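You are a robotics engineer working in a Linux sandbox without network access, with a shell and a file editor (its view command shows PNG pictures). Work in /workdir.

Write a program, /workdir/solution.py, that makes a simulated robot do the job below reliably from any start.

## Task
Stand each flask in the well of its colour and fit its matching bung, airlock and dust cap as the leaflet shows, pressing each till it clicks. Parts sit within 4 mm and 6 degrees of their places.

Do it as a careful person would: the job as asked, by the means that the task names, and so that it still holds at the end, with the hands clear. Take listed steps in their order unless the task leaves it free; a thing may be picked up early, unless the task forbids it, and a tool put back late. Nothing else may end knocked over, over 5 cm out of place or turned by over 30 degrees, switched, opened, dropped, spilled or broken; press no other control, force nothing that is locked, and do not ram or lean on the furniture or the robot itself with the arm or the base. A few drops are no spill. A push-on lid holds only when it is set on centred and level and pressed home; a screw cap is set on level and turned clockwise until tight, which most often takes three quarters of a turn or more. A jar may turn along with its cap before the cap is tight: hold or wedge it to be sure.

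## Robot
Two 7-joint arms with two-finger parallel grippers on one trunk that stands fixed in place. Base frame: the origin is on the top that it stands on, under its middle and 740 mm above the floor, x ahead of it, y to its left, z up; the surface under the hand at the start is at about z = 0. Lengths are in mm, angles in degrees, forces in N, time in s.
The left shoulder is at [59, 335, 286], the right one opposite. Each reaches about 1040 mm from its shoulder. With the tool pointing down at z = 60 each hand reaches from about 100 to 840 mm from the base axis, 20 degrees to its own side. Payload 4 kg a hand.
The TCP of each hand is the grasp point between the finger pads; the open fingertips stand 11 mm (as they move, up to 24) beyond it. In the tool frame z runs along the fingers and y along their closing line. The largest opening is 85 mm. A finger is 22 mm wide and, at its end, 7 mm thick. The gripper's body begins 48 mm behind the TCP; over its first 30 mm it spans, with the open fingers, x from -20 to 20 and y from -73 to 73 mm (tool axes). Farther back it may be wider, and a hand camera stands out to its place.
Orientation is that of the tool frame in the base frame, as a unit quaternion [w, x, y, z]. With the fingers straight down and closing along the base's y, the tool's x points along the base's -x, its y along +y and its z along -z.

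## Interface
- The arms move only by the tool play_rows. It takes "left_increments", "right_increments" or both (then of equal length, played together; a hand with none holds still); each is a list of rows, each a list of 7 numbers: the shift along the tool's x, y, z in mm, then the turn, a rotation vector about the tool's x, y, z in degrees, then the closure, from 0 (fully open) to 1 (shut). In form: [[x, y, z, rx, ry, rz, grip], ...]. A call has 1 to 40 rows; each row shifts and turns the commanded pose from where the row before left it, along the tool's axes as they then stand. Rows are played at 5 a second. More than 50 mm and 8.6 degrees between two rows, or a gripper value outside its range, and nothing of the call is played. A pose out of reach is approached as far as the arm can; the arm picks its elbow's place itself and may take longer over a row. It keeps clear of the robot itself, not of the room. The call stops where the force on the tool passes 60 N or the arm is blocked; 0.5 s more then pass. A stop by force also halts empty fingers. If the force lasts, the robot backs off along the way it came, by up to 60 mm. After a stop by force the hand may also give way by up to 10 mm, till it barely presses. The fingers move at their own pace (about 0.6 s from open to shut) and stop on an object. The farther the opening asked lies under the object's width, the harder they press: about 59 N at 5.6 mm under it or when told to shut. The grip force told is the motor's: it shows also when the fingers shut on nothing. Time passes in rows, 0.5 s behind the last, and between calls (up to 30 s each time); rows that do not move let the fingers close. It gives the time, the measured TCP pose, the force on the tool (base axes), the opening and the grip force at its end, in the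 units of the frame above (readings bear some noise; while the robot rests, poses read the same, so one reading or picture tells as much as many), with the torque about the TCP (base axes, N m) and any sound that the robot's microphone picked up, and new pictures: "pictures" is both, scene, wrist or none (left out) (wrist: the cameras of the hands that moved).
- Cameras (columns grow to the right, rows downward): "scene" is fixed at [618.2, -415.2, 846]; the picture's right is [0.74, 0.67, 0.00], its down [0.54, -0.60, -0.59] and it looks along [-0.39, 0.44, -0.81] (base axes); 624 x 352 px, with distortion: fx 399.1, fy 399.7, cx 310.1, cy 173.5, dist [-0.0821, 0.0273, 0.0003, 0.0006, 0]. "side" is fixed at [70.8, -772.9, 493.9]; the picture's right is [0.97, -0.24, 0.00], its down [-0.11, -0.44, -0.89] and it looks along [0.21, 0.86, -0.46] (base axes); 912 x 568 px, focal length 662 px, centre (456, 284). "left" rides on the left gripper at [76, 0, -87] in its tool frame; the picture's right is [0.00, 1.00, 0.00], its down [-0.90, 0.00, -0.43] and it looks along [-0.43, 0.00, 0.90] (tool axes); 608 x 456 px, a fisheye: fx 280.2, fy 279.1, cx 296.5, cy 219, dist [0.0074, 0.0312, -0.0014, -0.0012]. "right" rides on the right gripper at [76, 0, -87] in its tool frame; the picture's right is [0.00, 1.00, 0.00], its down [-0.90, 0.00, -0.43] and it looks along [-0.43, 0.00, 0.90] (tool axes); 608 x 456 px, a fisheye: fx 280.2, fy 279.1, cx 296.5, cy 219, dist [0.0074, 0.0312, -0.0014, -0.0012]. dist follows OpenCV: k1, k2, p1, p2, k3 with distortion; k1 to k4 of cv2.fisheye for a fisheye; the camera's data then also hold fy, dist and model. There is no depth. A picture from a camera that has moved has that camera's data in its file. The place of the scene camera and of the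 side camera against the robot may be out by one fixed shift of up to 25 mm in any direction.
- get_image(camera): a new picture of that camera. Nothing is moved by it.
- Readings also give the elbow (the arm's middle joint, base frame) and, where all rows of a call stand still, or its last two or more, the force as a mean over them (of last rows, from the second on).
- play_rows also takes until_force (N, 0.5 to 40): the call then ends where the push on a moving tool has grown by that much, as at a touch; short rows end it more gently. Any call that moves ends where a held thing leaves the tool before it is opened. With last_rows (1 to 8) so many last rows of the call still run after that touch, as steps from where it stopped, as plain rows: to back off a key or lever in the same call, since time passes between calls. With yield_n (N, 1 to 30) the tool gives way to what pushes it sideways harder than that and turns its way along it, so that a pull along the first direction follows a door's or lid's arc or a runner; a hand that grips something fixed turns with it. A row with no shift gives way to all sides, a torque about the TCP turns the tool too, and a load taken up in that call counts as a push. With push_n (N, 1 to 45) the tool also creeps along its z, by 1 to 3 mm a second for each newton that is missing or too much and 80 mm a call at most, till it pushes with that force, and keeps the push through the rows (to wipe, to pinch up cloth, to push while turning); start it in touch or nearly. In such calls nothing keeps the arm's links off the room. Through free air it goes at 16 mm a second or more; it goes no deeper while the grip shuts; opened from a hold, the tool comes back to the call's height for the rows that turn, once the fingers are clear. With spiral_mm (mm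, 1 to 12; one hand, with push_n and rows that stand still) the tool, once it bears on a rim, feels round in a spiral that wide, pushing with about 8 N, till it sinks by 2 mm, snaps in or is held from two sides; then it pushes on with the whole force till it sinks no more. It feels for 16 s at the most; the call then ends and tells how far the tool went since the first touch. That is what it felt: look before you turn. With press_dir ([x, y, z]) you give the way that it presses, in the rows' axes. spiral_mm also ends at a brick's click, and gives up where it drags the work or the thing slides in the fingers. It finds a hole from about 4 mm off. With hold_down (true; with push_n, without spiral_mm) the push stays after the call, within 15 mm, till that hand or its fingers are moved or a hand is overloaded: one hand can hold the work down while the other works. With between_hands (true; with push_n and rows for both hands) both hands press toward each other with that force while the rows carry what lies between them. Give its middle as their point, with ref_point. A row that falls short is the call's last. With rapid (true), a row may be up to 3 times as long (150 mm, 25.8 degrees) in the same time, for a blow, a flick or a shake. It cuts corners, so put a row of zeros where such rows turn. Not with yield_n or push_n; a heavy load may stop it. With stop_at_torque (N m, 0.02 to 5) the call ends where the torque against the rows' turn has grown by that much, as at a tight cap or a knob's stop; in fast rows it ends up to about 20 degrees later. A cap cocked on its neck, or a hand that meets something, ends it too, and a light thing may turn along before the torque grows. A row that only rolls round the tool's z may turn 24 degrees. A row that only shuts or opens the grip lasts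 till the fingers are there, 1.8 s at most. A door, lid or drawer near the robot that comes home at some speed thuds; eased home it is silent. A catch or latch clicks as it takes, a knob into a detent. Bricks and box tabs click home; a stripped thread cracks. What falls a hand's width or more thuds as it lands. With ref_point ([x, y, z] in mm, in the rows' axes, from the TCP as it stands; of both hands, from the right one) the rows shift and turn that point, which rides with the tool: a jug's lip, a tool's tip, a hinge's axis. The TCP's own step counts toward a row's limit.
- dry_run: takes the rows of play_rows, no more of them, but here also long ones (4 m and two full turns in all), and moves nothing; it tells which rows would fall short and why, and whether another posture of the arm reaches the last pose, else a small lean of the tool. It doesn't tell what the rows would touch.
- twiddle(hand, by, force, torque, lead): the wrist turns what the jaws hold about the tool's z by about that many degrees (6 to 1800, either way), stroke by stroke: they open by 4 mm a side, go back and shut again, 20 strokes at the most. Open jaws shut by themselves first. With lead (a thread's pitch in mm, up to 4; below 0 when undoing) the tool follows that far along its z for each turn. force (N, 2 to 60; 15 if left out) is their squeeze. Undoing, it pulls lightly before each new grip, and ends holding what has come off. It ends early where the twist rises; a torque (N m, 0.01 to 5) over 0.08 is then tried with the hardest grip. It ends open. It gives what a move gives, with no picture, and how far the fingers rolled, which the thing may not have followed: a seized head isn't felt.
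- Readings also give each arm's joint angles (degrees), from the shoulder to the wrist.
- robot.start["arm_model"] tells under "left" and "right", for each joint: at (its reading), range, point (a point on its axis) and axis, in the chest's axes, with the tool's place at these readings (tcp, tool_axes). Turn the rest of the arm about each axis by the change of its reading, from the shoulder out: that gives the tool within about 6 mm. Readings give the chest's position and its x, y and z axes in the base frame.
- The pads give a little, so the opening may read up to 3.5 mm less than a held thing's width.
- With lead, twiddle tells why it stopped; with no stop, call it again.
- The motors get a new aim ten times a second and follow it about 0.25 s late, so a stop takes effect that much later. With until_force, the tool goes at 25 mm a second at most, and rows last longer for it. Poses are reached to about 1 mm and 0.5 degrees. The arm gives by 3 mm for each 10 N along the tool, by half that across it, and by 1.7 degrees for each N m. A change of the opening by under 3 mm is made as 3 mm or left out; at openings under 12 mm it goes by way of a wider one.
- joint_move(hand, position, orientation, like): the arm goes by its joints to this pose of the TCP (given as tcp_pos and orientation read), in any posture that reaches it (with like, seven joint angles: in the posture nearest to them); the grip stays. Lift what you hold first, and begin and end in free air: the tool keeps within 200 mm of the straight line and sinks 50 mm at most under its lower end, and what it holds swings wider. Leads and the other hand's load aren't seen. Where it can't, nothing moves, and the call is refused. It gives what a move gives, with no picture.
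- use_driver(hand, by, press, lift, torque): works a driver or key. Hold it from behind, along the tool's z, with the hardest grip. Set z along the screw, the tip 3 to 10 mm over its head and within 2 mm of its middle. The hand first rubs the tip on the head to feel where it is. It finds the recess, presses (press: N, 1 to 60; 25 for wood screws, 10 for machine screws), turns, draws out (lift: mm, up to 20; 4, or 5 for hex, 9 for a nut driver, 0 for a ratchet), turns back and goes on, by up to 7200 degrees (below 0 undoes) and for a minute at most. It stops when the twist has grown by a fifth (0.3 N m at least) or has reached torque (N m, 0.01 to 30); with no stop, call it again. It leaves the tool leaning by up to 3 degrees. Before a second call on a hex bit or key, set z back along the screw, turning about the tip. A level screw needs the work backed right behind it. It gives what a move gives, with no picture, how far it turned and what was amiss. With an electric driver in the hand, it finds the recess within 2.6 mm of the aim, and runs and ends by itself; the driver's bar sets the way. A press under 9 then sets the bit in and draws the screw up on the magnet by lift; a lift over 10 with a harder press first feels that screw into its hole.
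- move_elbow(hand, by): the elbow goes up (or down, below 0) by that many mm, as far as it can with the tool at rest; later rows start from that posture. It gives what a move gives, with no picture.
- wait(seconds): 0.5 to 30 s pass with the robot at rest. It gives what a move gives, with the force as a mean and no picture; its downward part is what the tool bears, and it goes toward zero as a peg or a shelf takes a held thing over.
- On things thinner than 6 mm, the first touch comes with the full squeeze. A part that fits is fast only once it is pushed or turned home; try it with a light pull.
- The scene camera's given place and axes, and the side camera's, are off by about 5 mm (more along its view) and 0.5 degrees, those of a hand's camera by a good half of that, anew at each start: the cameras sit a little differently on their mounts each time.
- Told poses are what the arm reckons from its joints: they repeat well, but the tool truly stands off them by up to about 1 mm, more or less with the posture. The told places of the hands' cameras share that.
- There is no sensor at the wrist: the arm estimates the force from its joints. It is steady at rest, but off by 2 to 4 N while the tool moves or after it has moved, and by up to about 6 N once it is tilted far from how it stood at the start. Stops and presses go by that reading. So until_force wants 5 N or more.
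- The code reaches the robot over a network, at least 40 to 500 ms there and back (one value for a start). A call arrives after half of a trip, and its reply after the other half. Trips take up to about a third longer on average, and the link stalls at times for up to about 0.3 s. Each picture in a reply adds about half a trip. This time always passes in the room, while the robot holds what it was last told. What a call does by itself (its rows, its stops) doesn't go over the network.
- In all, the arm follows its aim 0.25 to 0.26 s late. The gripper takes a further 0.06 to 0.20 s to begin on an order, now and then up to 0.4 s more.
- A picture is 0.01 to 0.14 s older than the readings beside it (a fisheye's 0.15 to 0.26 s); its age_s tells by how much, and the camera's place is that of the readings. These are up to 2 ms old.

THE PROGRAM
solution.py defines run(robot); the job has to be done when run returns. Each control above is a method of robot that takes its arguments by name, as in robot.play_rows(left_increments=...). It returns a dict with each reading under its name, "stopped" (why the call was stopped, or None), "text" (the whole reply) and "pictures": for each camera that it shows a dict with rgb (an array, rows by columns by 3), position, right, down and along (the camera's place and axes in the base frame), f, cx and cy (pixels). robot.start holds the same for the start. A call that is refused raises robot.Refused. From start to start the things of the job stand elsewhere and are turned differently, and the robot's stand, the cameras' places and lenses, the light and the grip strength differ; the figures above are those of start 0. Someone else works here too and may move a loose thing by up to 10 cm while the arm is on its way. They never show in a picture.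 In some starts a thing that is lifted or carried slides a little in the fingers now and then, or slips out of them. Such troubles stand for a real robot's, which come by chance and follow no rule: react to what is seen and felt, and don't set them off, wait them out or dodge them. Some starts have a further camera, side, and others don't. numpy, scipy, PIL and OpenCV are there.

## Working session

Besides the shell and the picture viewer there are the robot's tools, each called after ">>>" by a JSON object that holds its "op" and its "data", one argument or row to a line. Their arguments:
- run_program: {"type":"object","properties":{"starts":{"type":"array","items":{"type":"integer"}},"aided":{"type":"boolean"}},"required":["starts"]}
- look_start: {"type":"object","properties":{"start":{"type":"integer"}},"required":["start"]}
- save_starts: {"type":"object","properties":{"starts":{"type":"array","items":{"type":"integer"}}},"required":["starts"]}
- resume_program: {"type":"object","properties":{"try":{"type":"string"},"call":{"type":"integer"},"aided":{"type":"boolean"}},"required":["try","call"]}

Start 0 reads:
time_s: 0.0
left_tcp_pos: [422.1, 182.3, 299.0]
left_orientation: [0.0, 0.001, 1.0, 0.0]
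left_force: [0.0, 0.0, 0.0]
left_ft_torque: [0.0, 0.0, 0.0]
left_opening: 85.3
left_gripper_force: 0.1
left_joint angles: [-10.4, 16.8, -42.6, 93.0, 11.7, 74.7, 146.0]
left_elbow: [174.1, 358.0, 690.0]
right_tcp_pos: [357.8, -116.9, 361.7]
right_orientation: [-0.001, 0.0, 1.0, -0.001]
right_force: [0.0, 0.0, 0.0]
right_ft_torque: [0.0, 0.0, 0.0]
right_opening: 85.3
right_gripper_force: 0.0
right_joint angles: [15.6, 8.7, -23.5, 87.7, 3.5, 84.4, 140.7]
right_elbow: [120.0, -318.8, 702.0]
chest position: [0.1, 0.1, 285.9]
chest axes: [[1.0, -0.0004, 0.0], [0.0004, 1.0, 0.0], [0.0, 0.0, 1.0]]
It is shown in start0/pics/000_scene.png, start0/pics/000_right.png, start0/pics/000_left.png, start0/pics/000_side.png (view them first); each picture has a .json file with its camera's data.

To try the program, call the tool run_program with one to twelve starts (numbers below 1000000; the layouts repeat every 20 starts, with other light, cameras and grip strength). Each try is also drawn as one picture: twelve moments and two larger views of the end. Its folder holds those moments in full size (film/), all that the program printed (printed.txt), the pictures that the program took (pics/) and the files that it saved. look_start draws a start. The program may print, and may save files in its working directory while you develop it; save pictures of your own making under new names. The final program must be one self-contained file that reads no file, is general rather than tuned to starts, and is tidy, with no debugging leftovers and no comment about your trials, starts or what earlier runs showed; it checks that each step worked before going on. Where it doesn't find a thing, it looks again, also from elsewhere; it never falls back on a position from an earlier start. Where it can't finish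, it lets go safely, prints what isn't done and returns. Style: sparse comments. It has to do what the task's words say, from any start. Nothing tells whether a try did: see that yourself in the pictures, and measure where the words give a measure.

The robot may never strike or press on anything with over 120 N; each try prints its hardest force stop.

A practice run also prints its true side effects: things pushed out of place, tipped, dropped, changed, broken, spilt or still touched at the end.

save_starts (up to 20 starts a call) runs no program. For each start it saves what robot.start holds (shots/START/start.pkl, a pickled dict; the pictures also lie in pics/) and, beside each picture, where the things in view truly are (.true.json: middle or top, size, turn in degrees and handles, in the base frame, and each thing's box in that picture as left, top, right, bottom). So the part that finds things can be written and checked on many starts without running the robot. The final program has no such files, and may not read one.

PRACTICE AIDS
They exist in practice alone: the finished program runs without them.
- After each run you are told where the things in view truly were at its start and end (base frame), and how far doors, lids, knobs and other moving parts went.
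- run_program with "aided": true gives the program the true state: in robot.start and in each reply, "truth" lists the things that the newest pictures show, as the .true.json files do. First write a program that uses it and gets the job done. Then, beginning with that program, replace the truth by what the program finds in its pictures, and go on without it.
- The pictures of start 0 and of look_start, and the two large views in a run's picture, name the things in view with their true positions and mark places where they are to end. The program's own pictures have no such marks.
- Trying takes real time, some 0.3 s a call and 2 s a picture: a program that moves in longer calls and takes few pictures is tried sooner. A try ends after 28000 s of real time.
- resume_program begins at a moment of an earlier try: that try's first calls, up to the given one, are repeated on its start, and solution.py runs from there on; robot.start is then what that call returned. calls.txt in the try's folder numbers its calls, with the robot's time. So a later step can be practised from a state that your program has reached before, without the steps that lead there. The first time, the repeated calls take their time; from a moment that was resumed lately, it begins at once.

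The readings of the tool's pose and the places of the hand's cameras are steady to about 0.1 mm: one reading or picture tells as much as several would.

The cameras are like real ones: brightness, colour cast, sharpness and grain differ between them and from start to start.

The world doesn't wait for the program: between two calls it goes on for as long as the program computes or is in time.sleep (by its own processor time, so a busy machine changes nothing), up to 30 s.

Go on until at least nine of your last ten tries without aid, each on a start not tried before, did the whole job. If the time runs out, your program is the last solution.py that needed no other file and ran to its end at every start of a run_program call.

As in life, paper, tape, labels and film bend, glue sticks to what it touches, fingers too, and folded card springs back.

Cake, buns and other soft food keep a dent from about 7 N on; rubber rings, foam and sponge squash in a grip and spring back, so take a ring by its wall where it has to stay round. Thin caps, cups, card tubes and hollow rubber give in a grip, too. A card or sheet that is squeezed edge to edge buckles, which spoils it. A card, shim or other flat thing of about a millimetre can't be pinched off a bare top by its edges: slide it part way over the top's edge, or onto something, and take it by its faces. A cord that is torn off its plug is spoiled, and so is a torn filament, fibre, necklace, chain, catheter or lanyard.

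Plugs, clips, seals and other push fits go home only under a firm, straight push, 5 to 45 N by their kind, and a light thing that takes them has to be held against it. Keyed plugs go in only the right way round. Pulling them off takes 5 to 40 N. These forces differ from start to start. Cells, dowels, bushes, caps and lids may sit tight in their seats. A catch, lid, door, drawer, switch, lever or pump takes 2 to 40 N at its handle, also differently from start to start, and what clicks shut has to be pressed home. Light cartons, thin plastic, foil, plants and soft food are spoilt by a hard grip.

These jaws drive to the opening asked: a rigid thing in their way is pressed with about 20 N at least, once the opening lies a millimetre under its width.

```bash
cd /workdir; ls -laR . | head -60; cat start0/pics/*.json; nproc; free -g; python3 -V; python3 -c "import cv2, scipy, numpy; print(cv2.__version__, scipy.__version__, numpy.__version__)"
```

```text
.:
total 16
drwxr-xr-x  4 agent agent 4096 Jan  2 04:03 .
drwxr-xr-x 22 root  root  4096 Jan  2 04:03 ..
drwxr-xr-x  2 agent agent 4096 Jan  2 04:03 pics
drwxr-xr-x  3 agent agent 4096 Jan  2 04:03 start0

./pics:
total 8
drwxr-xr-x 2 agent agent 4096 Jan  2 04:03 .
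drwxr-xr-x 4 agent agent 4096 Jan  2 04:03 ..

./start0:
total 12
drwxr-xr-x 3 agent agent 4096 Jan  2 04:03 .
drwxr-xr-x 4 agent agent 4096 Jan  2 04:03 ..
drwxr-xr-x 2 agent agent 4096 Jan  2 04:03 pics

./start0/pics:
total 1856
drwxr-xr-x 2 agent agent   4096 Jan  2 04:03 .
drwxr-xr-x 3 agent agent   4096 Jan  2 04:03 ..
-rw-r--r-- 1 agent agent    271 Jan  1  1970 000_left.json
-rw-r--r-- 1 agent agent 347613 Jan  1  1970 000_left.png
-rw-r--r-- 1 agent agent    267 Jan  1  1970 000_right.json
-rw-r--r-- 1 agent agent 374683 Jan  1  1970 000_right.png
-rw-r--r-- 1 agent agent    273 Jan  1  1970 000_scene.json
-rw-r--r-- 1 agent agent 380592 Jan  1  1970 000_scene.png
-rw-r--r-- 1 agent agent    193 Jan  1  1970 000_side.json
-rw-r--r-- 1 agent agent 769729 Jan  1  1970 000_side.png
{"position": [344.9, 183.8, 385.5], "right": [0.0009, 1.0, -0.0002], "down": [0.9023, -0.0006, 0.4312], "along": [0.4312, -0.0005, -0.9023], "f": 280.2, "cx": 296.5, "cy": 219.0, "fy": 279.1, "dist": [0.0074, 0.0312, -0.0014, -0.0012], "model": "fisheye", "age_s": 0.165}{"position": [281.4, -116.7, 449.0], "right": [0.0001, 1.0, -0.001], "down": [0.9034, 0.0004, 0.429], "along": [0.429, -0.001, -0.9034], "f": 280.2, "cx": 296.5, "cy": 219.0, "fy": 279.1, "dist": [0.0074, 0.0312, -0.0014, -0.0012], "model": "fisheye", "age_s": 0.222}{"position": [618.2, -415.2, 846.0], "right": [0.7448, 0.6673, 0.0], "down": [0.5391, -0.6017, -0.5893], "along": [-0.3933, 0.4389, -0.8079], "f": 399.1, "cx": 310.1, "cy": 173.5, "fy": 399.7, "dist": [-0.0821, 0.0273, 0.0003, 0.0006, 0], "model": "radial", "age_s": 0.028}{"position": [70.8, -772.9, 493.9], "right": [0.9711, -0.2387, 0.0], "down": [-0.109, -0.4433, -0.8898], "along": [0.2124, 0.864, -0.4564], "f": 662.2, "cx": 456.0, "cy": 284.0, "age_s": 0.039}2
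               total        used        free      shared  buff/cache   available
Mem:               3           0           3           0           0           3
Swap:              0           0           0
Python 3.13.15
4.12.0 1.16.1 2.3.5
```

View /workdir/start0/pics/000_scene.png

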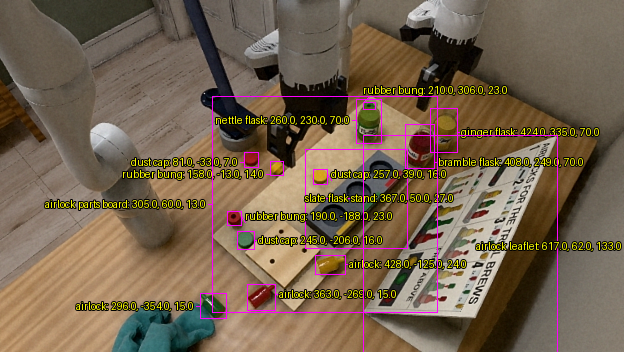

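View /workdir/start0/pics/000_right.png

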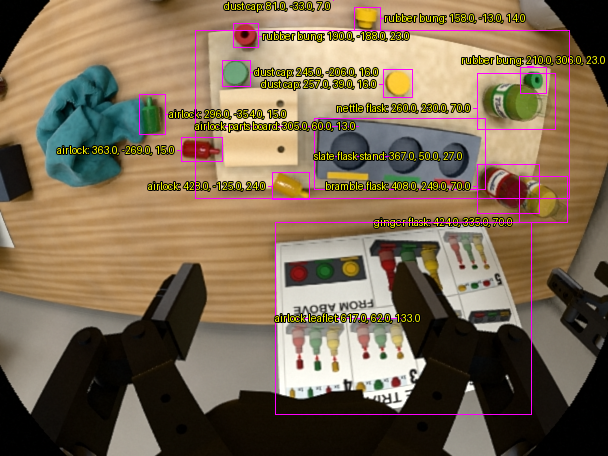

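View /workdir/start0/pics/000_left.png

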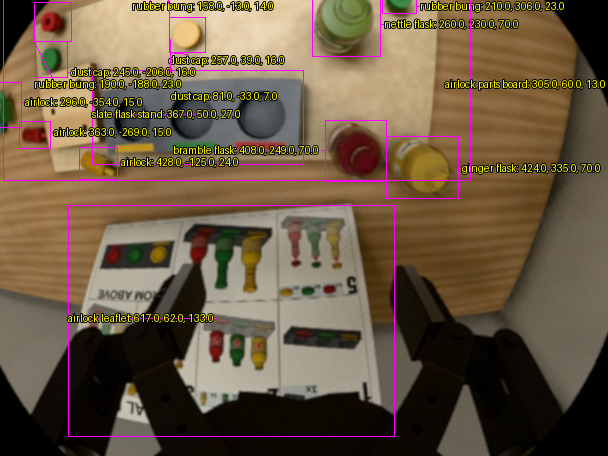

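View /workdir/start0/pics/000_side.png

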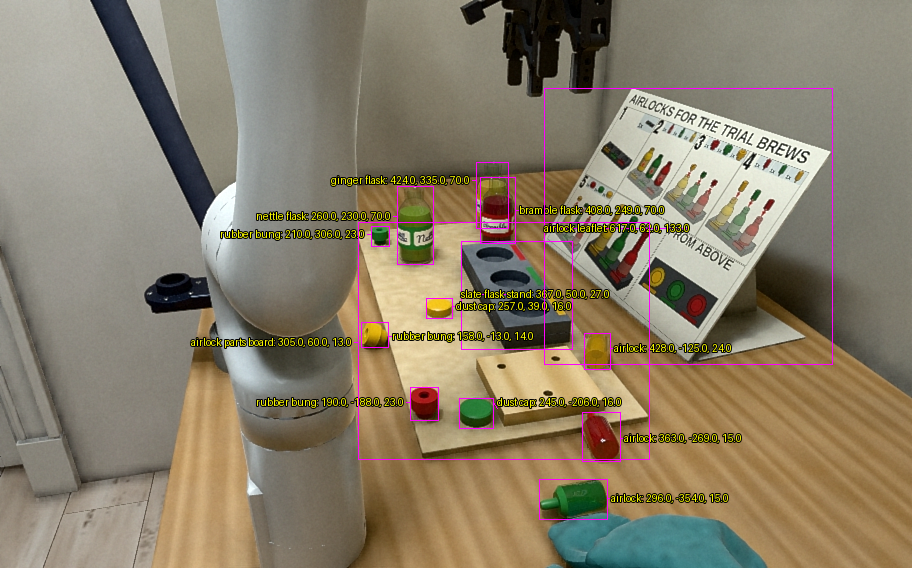

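>>> {"op": "save_starts", "data": {
  "starts": [0,1,2,3,4,5,6,7,8,9,10,11,12,13,14,15,16,17,18,19]
}}

```text
shots/0: start.pkl, pics/000_scene.true.json, pics/000_right.true.json, pics/000_left.true.json, pics/000_side.true.json
shots/1: start.pkl, pics/000_scene.true.json, pics/000_right.true.json, pics/000_left.true.json, pics/000_side.true.json
shots/2: start.pkl, pics/000_scene.true.json, pics/000_right.true.json, pics/000_left.true.json, pics/000_side.true.json
shots/3: start.pkl, pics/000_scene.true.json, pics/000_right.true.json, pics/000_left.true.json, pics/000_side.true.json
shots/4: start.pkl, pics/000_scene.true.json, pics/000_right.true.json, pics/000_left.true.json, pics/000_side.true.json
shots/5: start.pkl, pics/000_scene.true.json, pics/000_right.true.json, pics/000_left.true.json, pics/000_side.true.json
shots/6: start.pkl, pics/000_scene.true.json, pics/000_right.true.json, pics/000_left.true.json, pics/000_side.true.json
shots/7: start.pkl, pics/000_scene.true.json, pics/000_right.true.json, pics/000_left.true.json, pics/000_side.true.json
shots/8: start.pkl, pics/000_scene.true.json, pics/000_right.true.json, pics/000_left.true.json, pics/000_side.true.json
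shots/9: start.pkl, pics/000_scene.true.json, pics/000_right.true.json, pics/000_left.true.json, pics/000_side.true.json
shots/10: start.pkl, pics/000_scene.true.json, pics/000_right.true.json, pics/000_left.true.json, pics/000_side.true.json
shots/11: start.pkl, pics/000_scene.true.json, pics/000_right.true.json, pics/000_left.true.json, pics/000_side.true.json
shots/12: start.pkl, pics/000_scene.true.json, pics/000_right.true.json, pics/000_left.true.json, pics/000_side.true.json
shots/13: start.pkl, pics/000_scene.true.json, pics/000_right.true.json, pics/000_left.true.json, pics/000_side.true.json
shots/14: start.pkl, pics/000_scene.true.json, pics/000_right.true.json, pics/000_left.true.json, pics/000_side.true.json
shots/15: start.pkl, pics/000_scene.true.json, pics/000_right.true.json, pics/000_left.true.json, pics/000_side.true.json
shots/16: start.pkl, pics/000_scene.true.json, pics/000_right.true.json, pics/000_left.true.json, pics/000_side.true.json
shots/17: start.pkl, pics/000_scene.true.json, pics/000_right.true.json, pics/000_left.true.json, pics/000_side.true.json
shots/18: start.pkl, pics/000_scene.true.json, pics/000_right.true.json, pics/000_left.true.json, pics/000_side.true.json
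shots/19: start.pkl, pics/000_scene.true.json, pics/000_right.true.json, pics/000_left.true.json, pics/000_side.true.json
```

```bash
cd /workdir; ls shots/0 shots/0/pics; cat shots/0/pics/000_scene.true.json; python3 -c "
import pickle
s=pickle.load(open('shots/0/start.pkl','rb'))
for k,v in s.items():
    if k=='pictures':
        for c,p in v.items():
            print(c,{kk:(vv.shape if kk=='rgb' else vv) for kk,vv in p.items()})
    else: print(k,v)
"
```

```text
shots/0:
pics
start.pkl

shots/0/pics:
000_left.json
000_left.png
000_left.true.json
000_right.json
000_right.png
000_right.true.json
000_scene.json
000_scene.png
000_scene.true.json
000_side.json
000_side.png
000_side.true.json
{"time_s": 0.0, "things": [{"name": "slate flask stand", "centre": [367.0, 50.0, 27.0], "size": [270.0, 90.0, 36.0], "yaw": 88.0, "tilt": 0, "foot_top_z": [9.0, 45.0], "box": [305, 149, 407, 248]}, {"name": "ginger flask", "centre": [424.0, 335.0, 70.0], "size": [58.0, 58.0, 122.0], "yaw": 53.0, "tilt": 0, "foot_top_z": [9.0, 131.0], "box": [430, 108, 457, 152]}, {"name": "nettle flask", "centre": [260.0, 230.0, 70.0], "size": [58.0, 58.0, 122.0], "yaw": 38.0, "tilt": 0, "foot_top_z": [9.0, 131.0], "box": [356, 99, 381, 143]}, {"name": "bramble flask", "centre": [408.0, 249.0, 70.0], "size": [58.0, 58.0, 122.0], "yaw": 92.0, "tilt": 0, "foot_top_z": [9.0, 131.0], "box": [405, 124, 434, 168]}, {"name": "rubber bung", "centre": [158.0, -13.0, 14.0], "size": [31.0, 31.0, 27.0], "yaw": 66.0, "tilt": 63, "foot_top_z": [-12.0, 40.0], "box": [270, 161, 283, 175]}, {"name": "airlock", "centre": [428.0, -125.0, 24.0], "size": [30.0, 30.0, 60.0], "yaw": -29.0, "tilt": 90, "foot_top_z": [3.0, 45.0], "box": [315, 255, 345, 274]}, {"name": "dust cap", "centre": [257.0, 39.0, 16.0], "size": [37.0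, 37.0, 14.0], "yaw": -126.0, "tilt": 0, "foot_top_z": [9.0, 23.0], "box": [313, 169, 327, 184]}, {"name": "rubber bung", "centre": [210.0, 306.0, 23.0], "size": [31.0, 31.0, 27.0], "yaw": 119.0, "tilt": 0, "foot_top_z": [9.0, 36.0], "box": [363, 102, 375, 109]}, {"name": "airlock", "centre": [296.0, -354.0, 15.0], "size": [30.0, 30.0, 60.0], "yaw": -90.0, "tilt": 90, "foot_top_z": [-6.0, 36.0], "box": [200, 293, 226, 318]}, {"name": "dust cap", "centre": [245.0, -206.0, 16.0], "size": [37.0, 37.0, 14.0], "yaw": -176.0, "tilt": 0, "foot_top_z": [9.0, 23.0], "box": [237, 231, 254, 249]}, {"name": "rubber bung", "centre": [190.0, -188.0, 23.0], "size": [31.0, 31.0, 27.0], "yaw": 119.0, "tilt": 0, "foot_top_z": [9.0, 36.0], "box": [227, 211, 241, 225]}, {"name": "airlock", "centre": [363.0, -269.0, 15.0], "size": [30.0, 30.0, 60.0], "yaw": 172.0, "tilt": 90, "foot_top_z": [-3.0, 32.0], "box": [247, 284, 275, 310]}, {"name": "dust cap", "centre": [81.0, -33.0, 7.0], "size": [37.0, 37.0, 14.0], "yaw": 98.0, "tilt": 0, "foot_top_z": [0.0, 14.0], "box": [244, 152, 258, 167]}, {"name": "airlock leaflet", "centre": [617.0, 62.0, 133.0], "size": [420.0, 193.0, 265.0], "yaw": -85.0, "tilt": 0, "foot_top_z": [0.0, 265.0], "box": [363, 135, 557, 360]}, {"name": "airlock parts board", "centre": [305.0, 60.0, 13.0], "size": [620.0, 260.0, 26.0], "yaw": -90.0, "tilt": 0, "foot_top_z": [0.0, 26.0], "box": [212, 96, 437, 312]}]}stopped None
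text time_s: 0.0
left_tcp_pos: [422.1, 182.3, 299.0]
left_orientation: [0.0, 0.001, 1.0, 0.0]
left_force: [0.0, 0.0, 0.0]
left_ft_torque: [0.0, 0.0, 0.0]
left_opening: 85.3
left_gripper_force: 0.1
left_joint angles: [-10.4, 16.8, -42.6, 93.0, 11.7, 74.7, 146.0]
left_elbow: [174.1, 358.0, 690.0]
right_tcp_pos: [357.8, -116.9, 361.7]
right_orientation: [-0.001, 0.0, 1.0, -0.001]
right_force: [0.0, 0.0, 0.0]
right_ft_torque: [0.0, 0.0, 0.0]
right_opening: 85.3
right_gripper_force: 0.0
right_joint angles: [15.6, 8.7, -23.5, 87.7, 3.5, 84.4, 140.7]
right_elbow: [120.0, -318.8, 702.0]
chest position: [0.1, 0.1, 285.9]
chest axes: [[1.0, -0.0004, 0.0], [0.0004, 1.0, 0.0], [0.0, 0.0, 1.0]]
time_s 0.0
left_tcp_pos [422.1, 182.3, 299.0]
left_orientation [0.0, 0.001, 1.0, 0.0]
left_force [0.0, 0.0, 0.0]
left_ft_torque [0.0, 0.0, 0.0]
left_opening 85.3
left_gripper_force 0.1
left_joint angles [-10.4, 16.8, -42.6, 93.0, 11.7, 74.7, 146.0]
left_elbow [174.1, 358.0, 690.0]
right_tcp_pos [357.8, -116.9, 361.7]
right_orientation [-0.001, 0.0, 1.0, -0.001]
right_force [0.0, 0.0, 0.0]
right_ft_torque [0.0, 0.0, 0.0]
right_opening 85.3
right_gripper_force 0.0
right_joint angles [15.6, 8.7, -23.5, 87.7, 3.5, 84.4, 140.7]
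right_elbow [120.0, -318.8, 702.0]
chest position [0.1, 0.1, 285.9]
chest axes [[1.0, -0.0004, 0.0], [0.0004, 1.0, 0.0], [0.0, 0.0, 1.0]]
scene {'position': array([ 618.2, -415.2,  846. ]), 'right': array([0.7448, 0.6673, 0.    ]), 'down': array([ 0.5391, -0.6017, -0.5893]), 'along': array([-0.3933,  0.4389, -0.8079]), 'f': 399.1, 'cx': 310.1, 'cy': 173.5, 'fy': 399.7, 'dist': array([-0.0821,  0.0273,  0.0003,  0.0006,  0.    ]), 'model': 'radial', 'age_s': 0.028, 'rgb': (352, 624, 3)}
right {'position': array([ 281.4, -116.7,  449. ]), 'right': array([ 1.e-04,  1.e+00, -1.e-03]), 'down': array([9.034e-01, 4.000e-04, 4.290e-01]), 'along': array([ 0.429 , -0.001 , -0.9034]), 'f': 280.2, 'cx': 296.5, 'cy': 219.0, 'fy': 279.1, 'dist': array([ 0.0074,  0.0312, -0.0014, -0.0012]), 'model': 'fisheye', 'age_s': 0.222, 'rgb': (456, 608, 3)}
left {'position': array([344.9, 183.8, 385.5]), 'right': array([ 9.e-04,  1.e+00, -2.e-04]), 'down': array([ 9.023e-01, -6.000e-04,  4.312e-01]), 'along': array([ 4.312e-01, -5.000e-04, -9.023e-01]), 'f': 280.2, 'cx': 296.5, 'cy': 219.0, 'fy': 279.1, 'dist': array([ 0.0074,  0.0312, -0.0014, -0.0012]), 'model': 'fisheye', 'age_s': 0.165, 'rgb': (456, 608, 3)}
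side {'position': array([  70.8, -772.9,  493.9]), 'right': array([ 0.9711, -0.2387,  0.    ]), 'down': array([-0.109 , -0.4433, -0.8898]), 'along': array([ 0.2124,  0.864 , -0.4564]), 'f': 662.2, 'cx': 456.0, 'cy': 284.0, 'age_s': 0.039, 'rgb': (568, 912, 3)}
arm_model {'left': {'at': [-10.39, 16.76, -42.59, 93.04, 11.67, 74.74, 145.99], 'range': [[-175.0, 175.0], [-126.0, 126.0], [-175.0, 175.0], [2.0, 145.0], [-175.0, 175.0], [-117.0, 117.0], [-175.0, 175.0]], 'point': [[60.0, 330.0, -128.3], [59.0, 335.3, 0.0], [117.5, 352.5, 201.5], [174.0, 358.1, 404.2], [337.4, 240.1, 350.7], [421.9, 182.7, 322.8], [421.9, 182.5, 155.4]], 'axis': [[0.0, 0.0, -1.0], [-0.1804, 0.9836, 0.0], [0.2836, 0.052, 0.9575], [0.5045, 0.8411, -0.1951], [0.7993, -0.5404, -0.2627], [0.5601, 0.8284, 0.0001], [0.0004, -0.0002, -1.0]], 'slides': [False, False, False, False, False, False, False], 'tcp': [422.0, 182.5, 13.3], 'tool_axes': [[-1.0, 0.001, -0.0004], [0.001, 1.0, -0.0002], [0.0004, -0.0002, -1.0]]}, 'right': {'at': [15.63, 8.69, -23.5, 87.75, 3.45, 84.42, 140.74], 'range': [[-175.0, 175.0], [-126.0, 126.0], [-175.0, 175.0], [2.0, 145.0], [-175.0, 175.0], [-117.0, 117.0], [-175.0, 175.0]], 'point': [[60.0, -330.0, -128.3], [61.4, -335.2, 0.0], [93.8, -332.7, 208.0], [120.4, -319.2, 416.3], [277.0, -183.1, 396.0], [358.6, -116.3, 385.4], [358.1, -116.3, 218.0]], 'axis': [[0.0, 0.0, 1.0], [-0.2695, 0.963, 0.0], [-0.1456, -0.0407, -0.9885], [-0.6267, 0.7769, 0.0603], [-0.7707, -0.6294, 0.0996], [-0.6325, 0.7745, 0.0003], [0.002, 0.0012, 1.0]], 'slides': [False, False, False, False, False, False, False], 'tcp': [357.8, -116.5, 75.9], 'tool_axes': [[-1.0, 0.0004, 0.002], [0.0004, 1.0, -0.0012], [-0.002, -0.0012, -1.0]]}}
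```

```bash
cd /workdir; cat > truth.py <<'E'
import json,glob
def truth(s):
    out=[]
    for c in ['scene','right','left','side']:
        try: t=json.load(open(f'/workdir/shots/{s}/pics/000_{c}.true.json'))['things']
        except FileNotFoundError: continue
        for a in t:
            if not any(a['name']==b['name'] and a['centre']==b['centre'] for b in out): out.append(a)
    return out
if __name__=='__main__':
    import os,pickle
    for s in range(20):
        st=pickle.load(open(f'shots/{s}/start.pkl','rb'))
        print('== start',s,list(st['pictures']), st['left_tcp_pos'],st['right_tcp_pos'],st['chest position'], st['pictures']['scene']['position'], st['pictures']['scene']['rgb'].shape,st['pictures']['left']['rgb'].shape, st['pictures']['left']['f'])
        for a in sorted(truth(s),key=lambda a:a['name']):
            print('  ',a['name'][:14].ljust(14),*[int(x) for x in a['centre']],'|',*[int(x) for x in a['size']],'|',int(a['yaw']),a['tilt'],{k:v for k,v in a.items() if k not in ('name','centre','size','yaw','tilt','box','foot_top_z')} or '')
E
python3 truth.py
```

```text
== start 0 ['scene', 'right', 'left', 'side'] [422.1, 182.3, 299.0] [357.8, -116.9, 361.7] [0.1, 0.1, 285.9] [ 618.2 -415.2  846. ] (352, 624, 3) (456, 608, 3) 280.2
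   airlock        428 -125 24 | 30 30 60 | -29 90 
   airlock        296 -354 15 | 30 30 60 | -90 90 
   airlock        363 -269 15 | 30 30 60 | 172 90 
   airlock leafle 617 62 133 | 420 193 265 | -85 0 
   airlock parts  305 60 13 | 620 260 26 | -90 0 
   bramble flask  408 249 70 | 58 58 122 | 92 0 
   dust cap       257 39 16 | 37 37 14 | -126 0 
   dust cap       245 -206 16 | 37 37 14 | -176 0 
   dust cap       81 -33 7 | 37 37 14 | 98 0 
   ginger flask   424 335 70 | 58 58 122 | 53 0 
   nettle flask   260 230 70 | 58 58 122 | 38 0 
   rubber bung    158 -13 14 | 31 31 27 | 66 63 
   rubber bung    210 306 23 | 31 31 27 | 119 0 
   rubber bung    190 -188 23 | 31 31 27 | 119 0 
   slate flask st 367 50 27 | 270 90 36 | 88 0 
== start 1 ['scene', 'right', 'left', 'side'] [437.0, 143.3, 353.0] [488.1, -238.9, 292.7] [-0.1, -0.2, 285.6] [ 493.7 -894.8 1026.6] (352, 624, 3) (456, 608, 3) 280.2
   airlock        437 -188 24 | 30 30 60 | -61 89 
   airlock        330 -255 40 | 30 30 60 | -90 0 
   airlock        308 -383 15 | 30 30 60 | 86 90 
   airlock leafle 622 72 133 | 420 193 265 | -83 0 
   airlock parts  305 10 13 | 620 260 26 | -90 0 
   bramble flask  498 211 58 | 58 58 122 | 80 51 
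   dust cap       193 -97 16 | 37 37 14 | 77 0 
   dust cap       180 -266 16 | 37 37 14 | 31 0 
   dust cap       119 -31 7 | 37 37 14 | -132 0 
   ginger flask   319 275 70 | 58 58 122 | 85 0 
   nettle flask   212 191 70 | 58 58 122 | -70 0 
   rubber bung    121 -182 14 | 31 31 27 | -55 0 
   rubber bung    246 34 23 | 31 31 27 | -9 0 
   rubber bung    211 284 23 | 31 31 27 | 55 0 
   slate flask st 389 9 27 | 270 90 36 | -73 0 Traceback (most recent call last):
  File "/workdir/truth.py", line 16, in <module>
    print('  ',a['name'][:14].ljust(14),*[int(x) for x in a['centre']],'|',*[int(x) for x in a['size']],'|',int(a['yaw']),a['tilt'],{k:v for k,v in a.items() if k not in ('name','centre','size','yaw','tilt','box','foot_top_z')} or '')
                                                                                             ~^^^^^^^^
KeyError: 'size'
```

```bash
cd /workdir; python3 -c "
from PIL import Image
im=Image.open('shots/0/pics/000_side.png'); im.crop((340,70,850,540)).resize((1530,1410),Image.LANCZOS).save('a.png')
"
```

```text
(no output)
```

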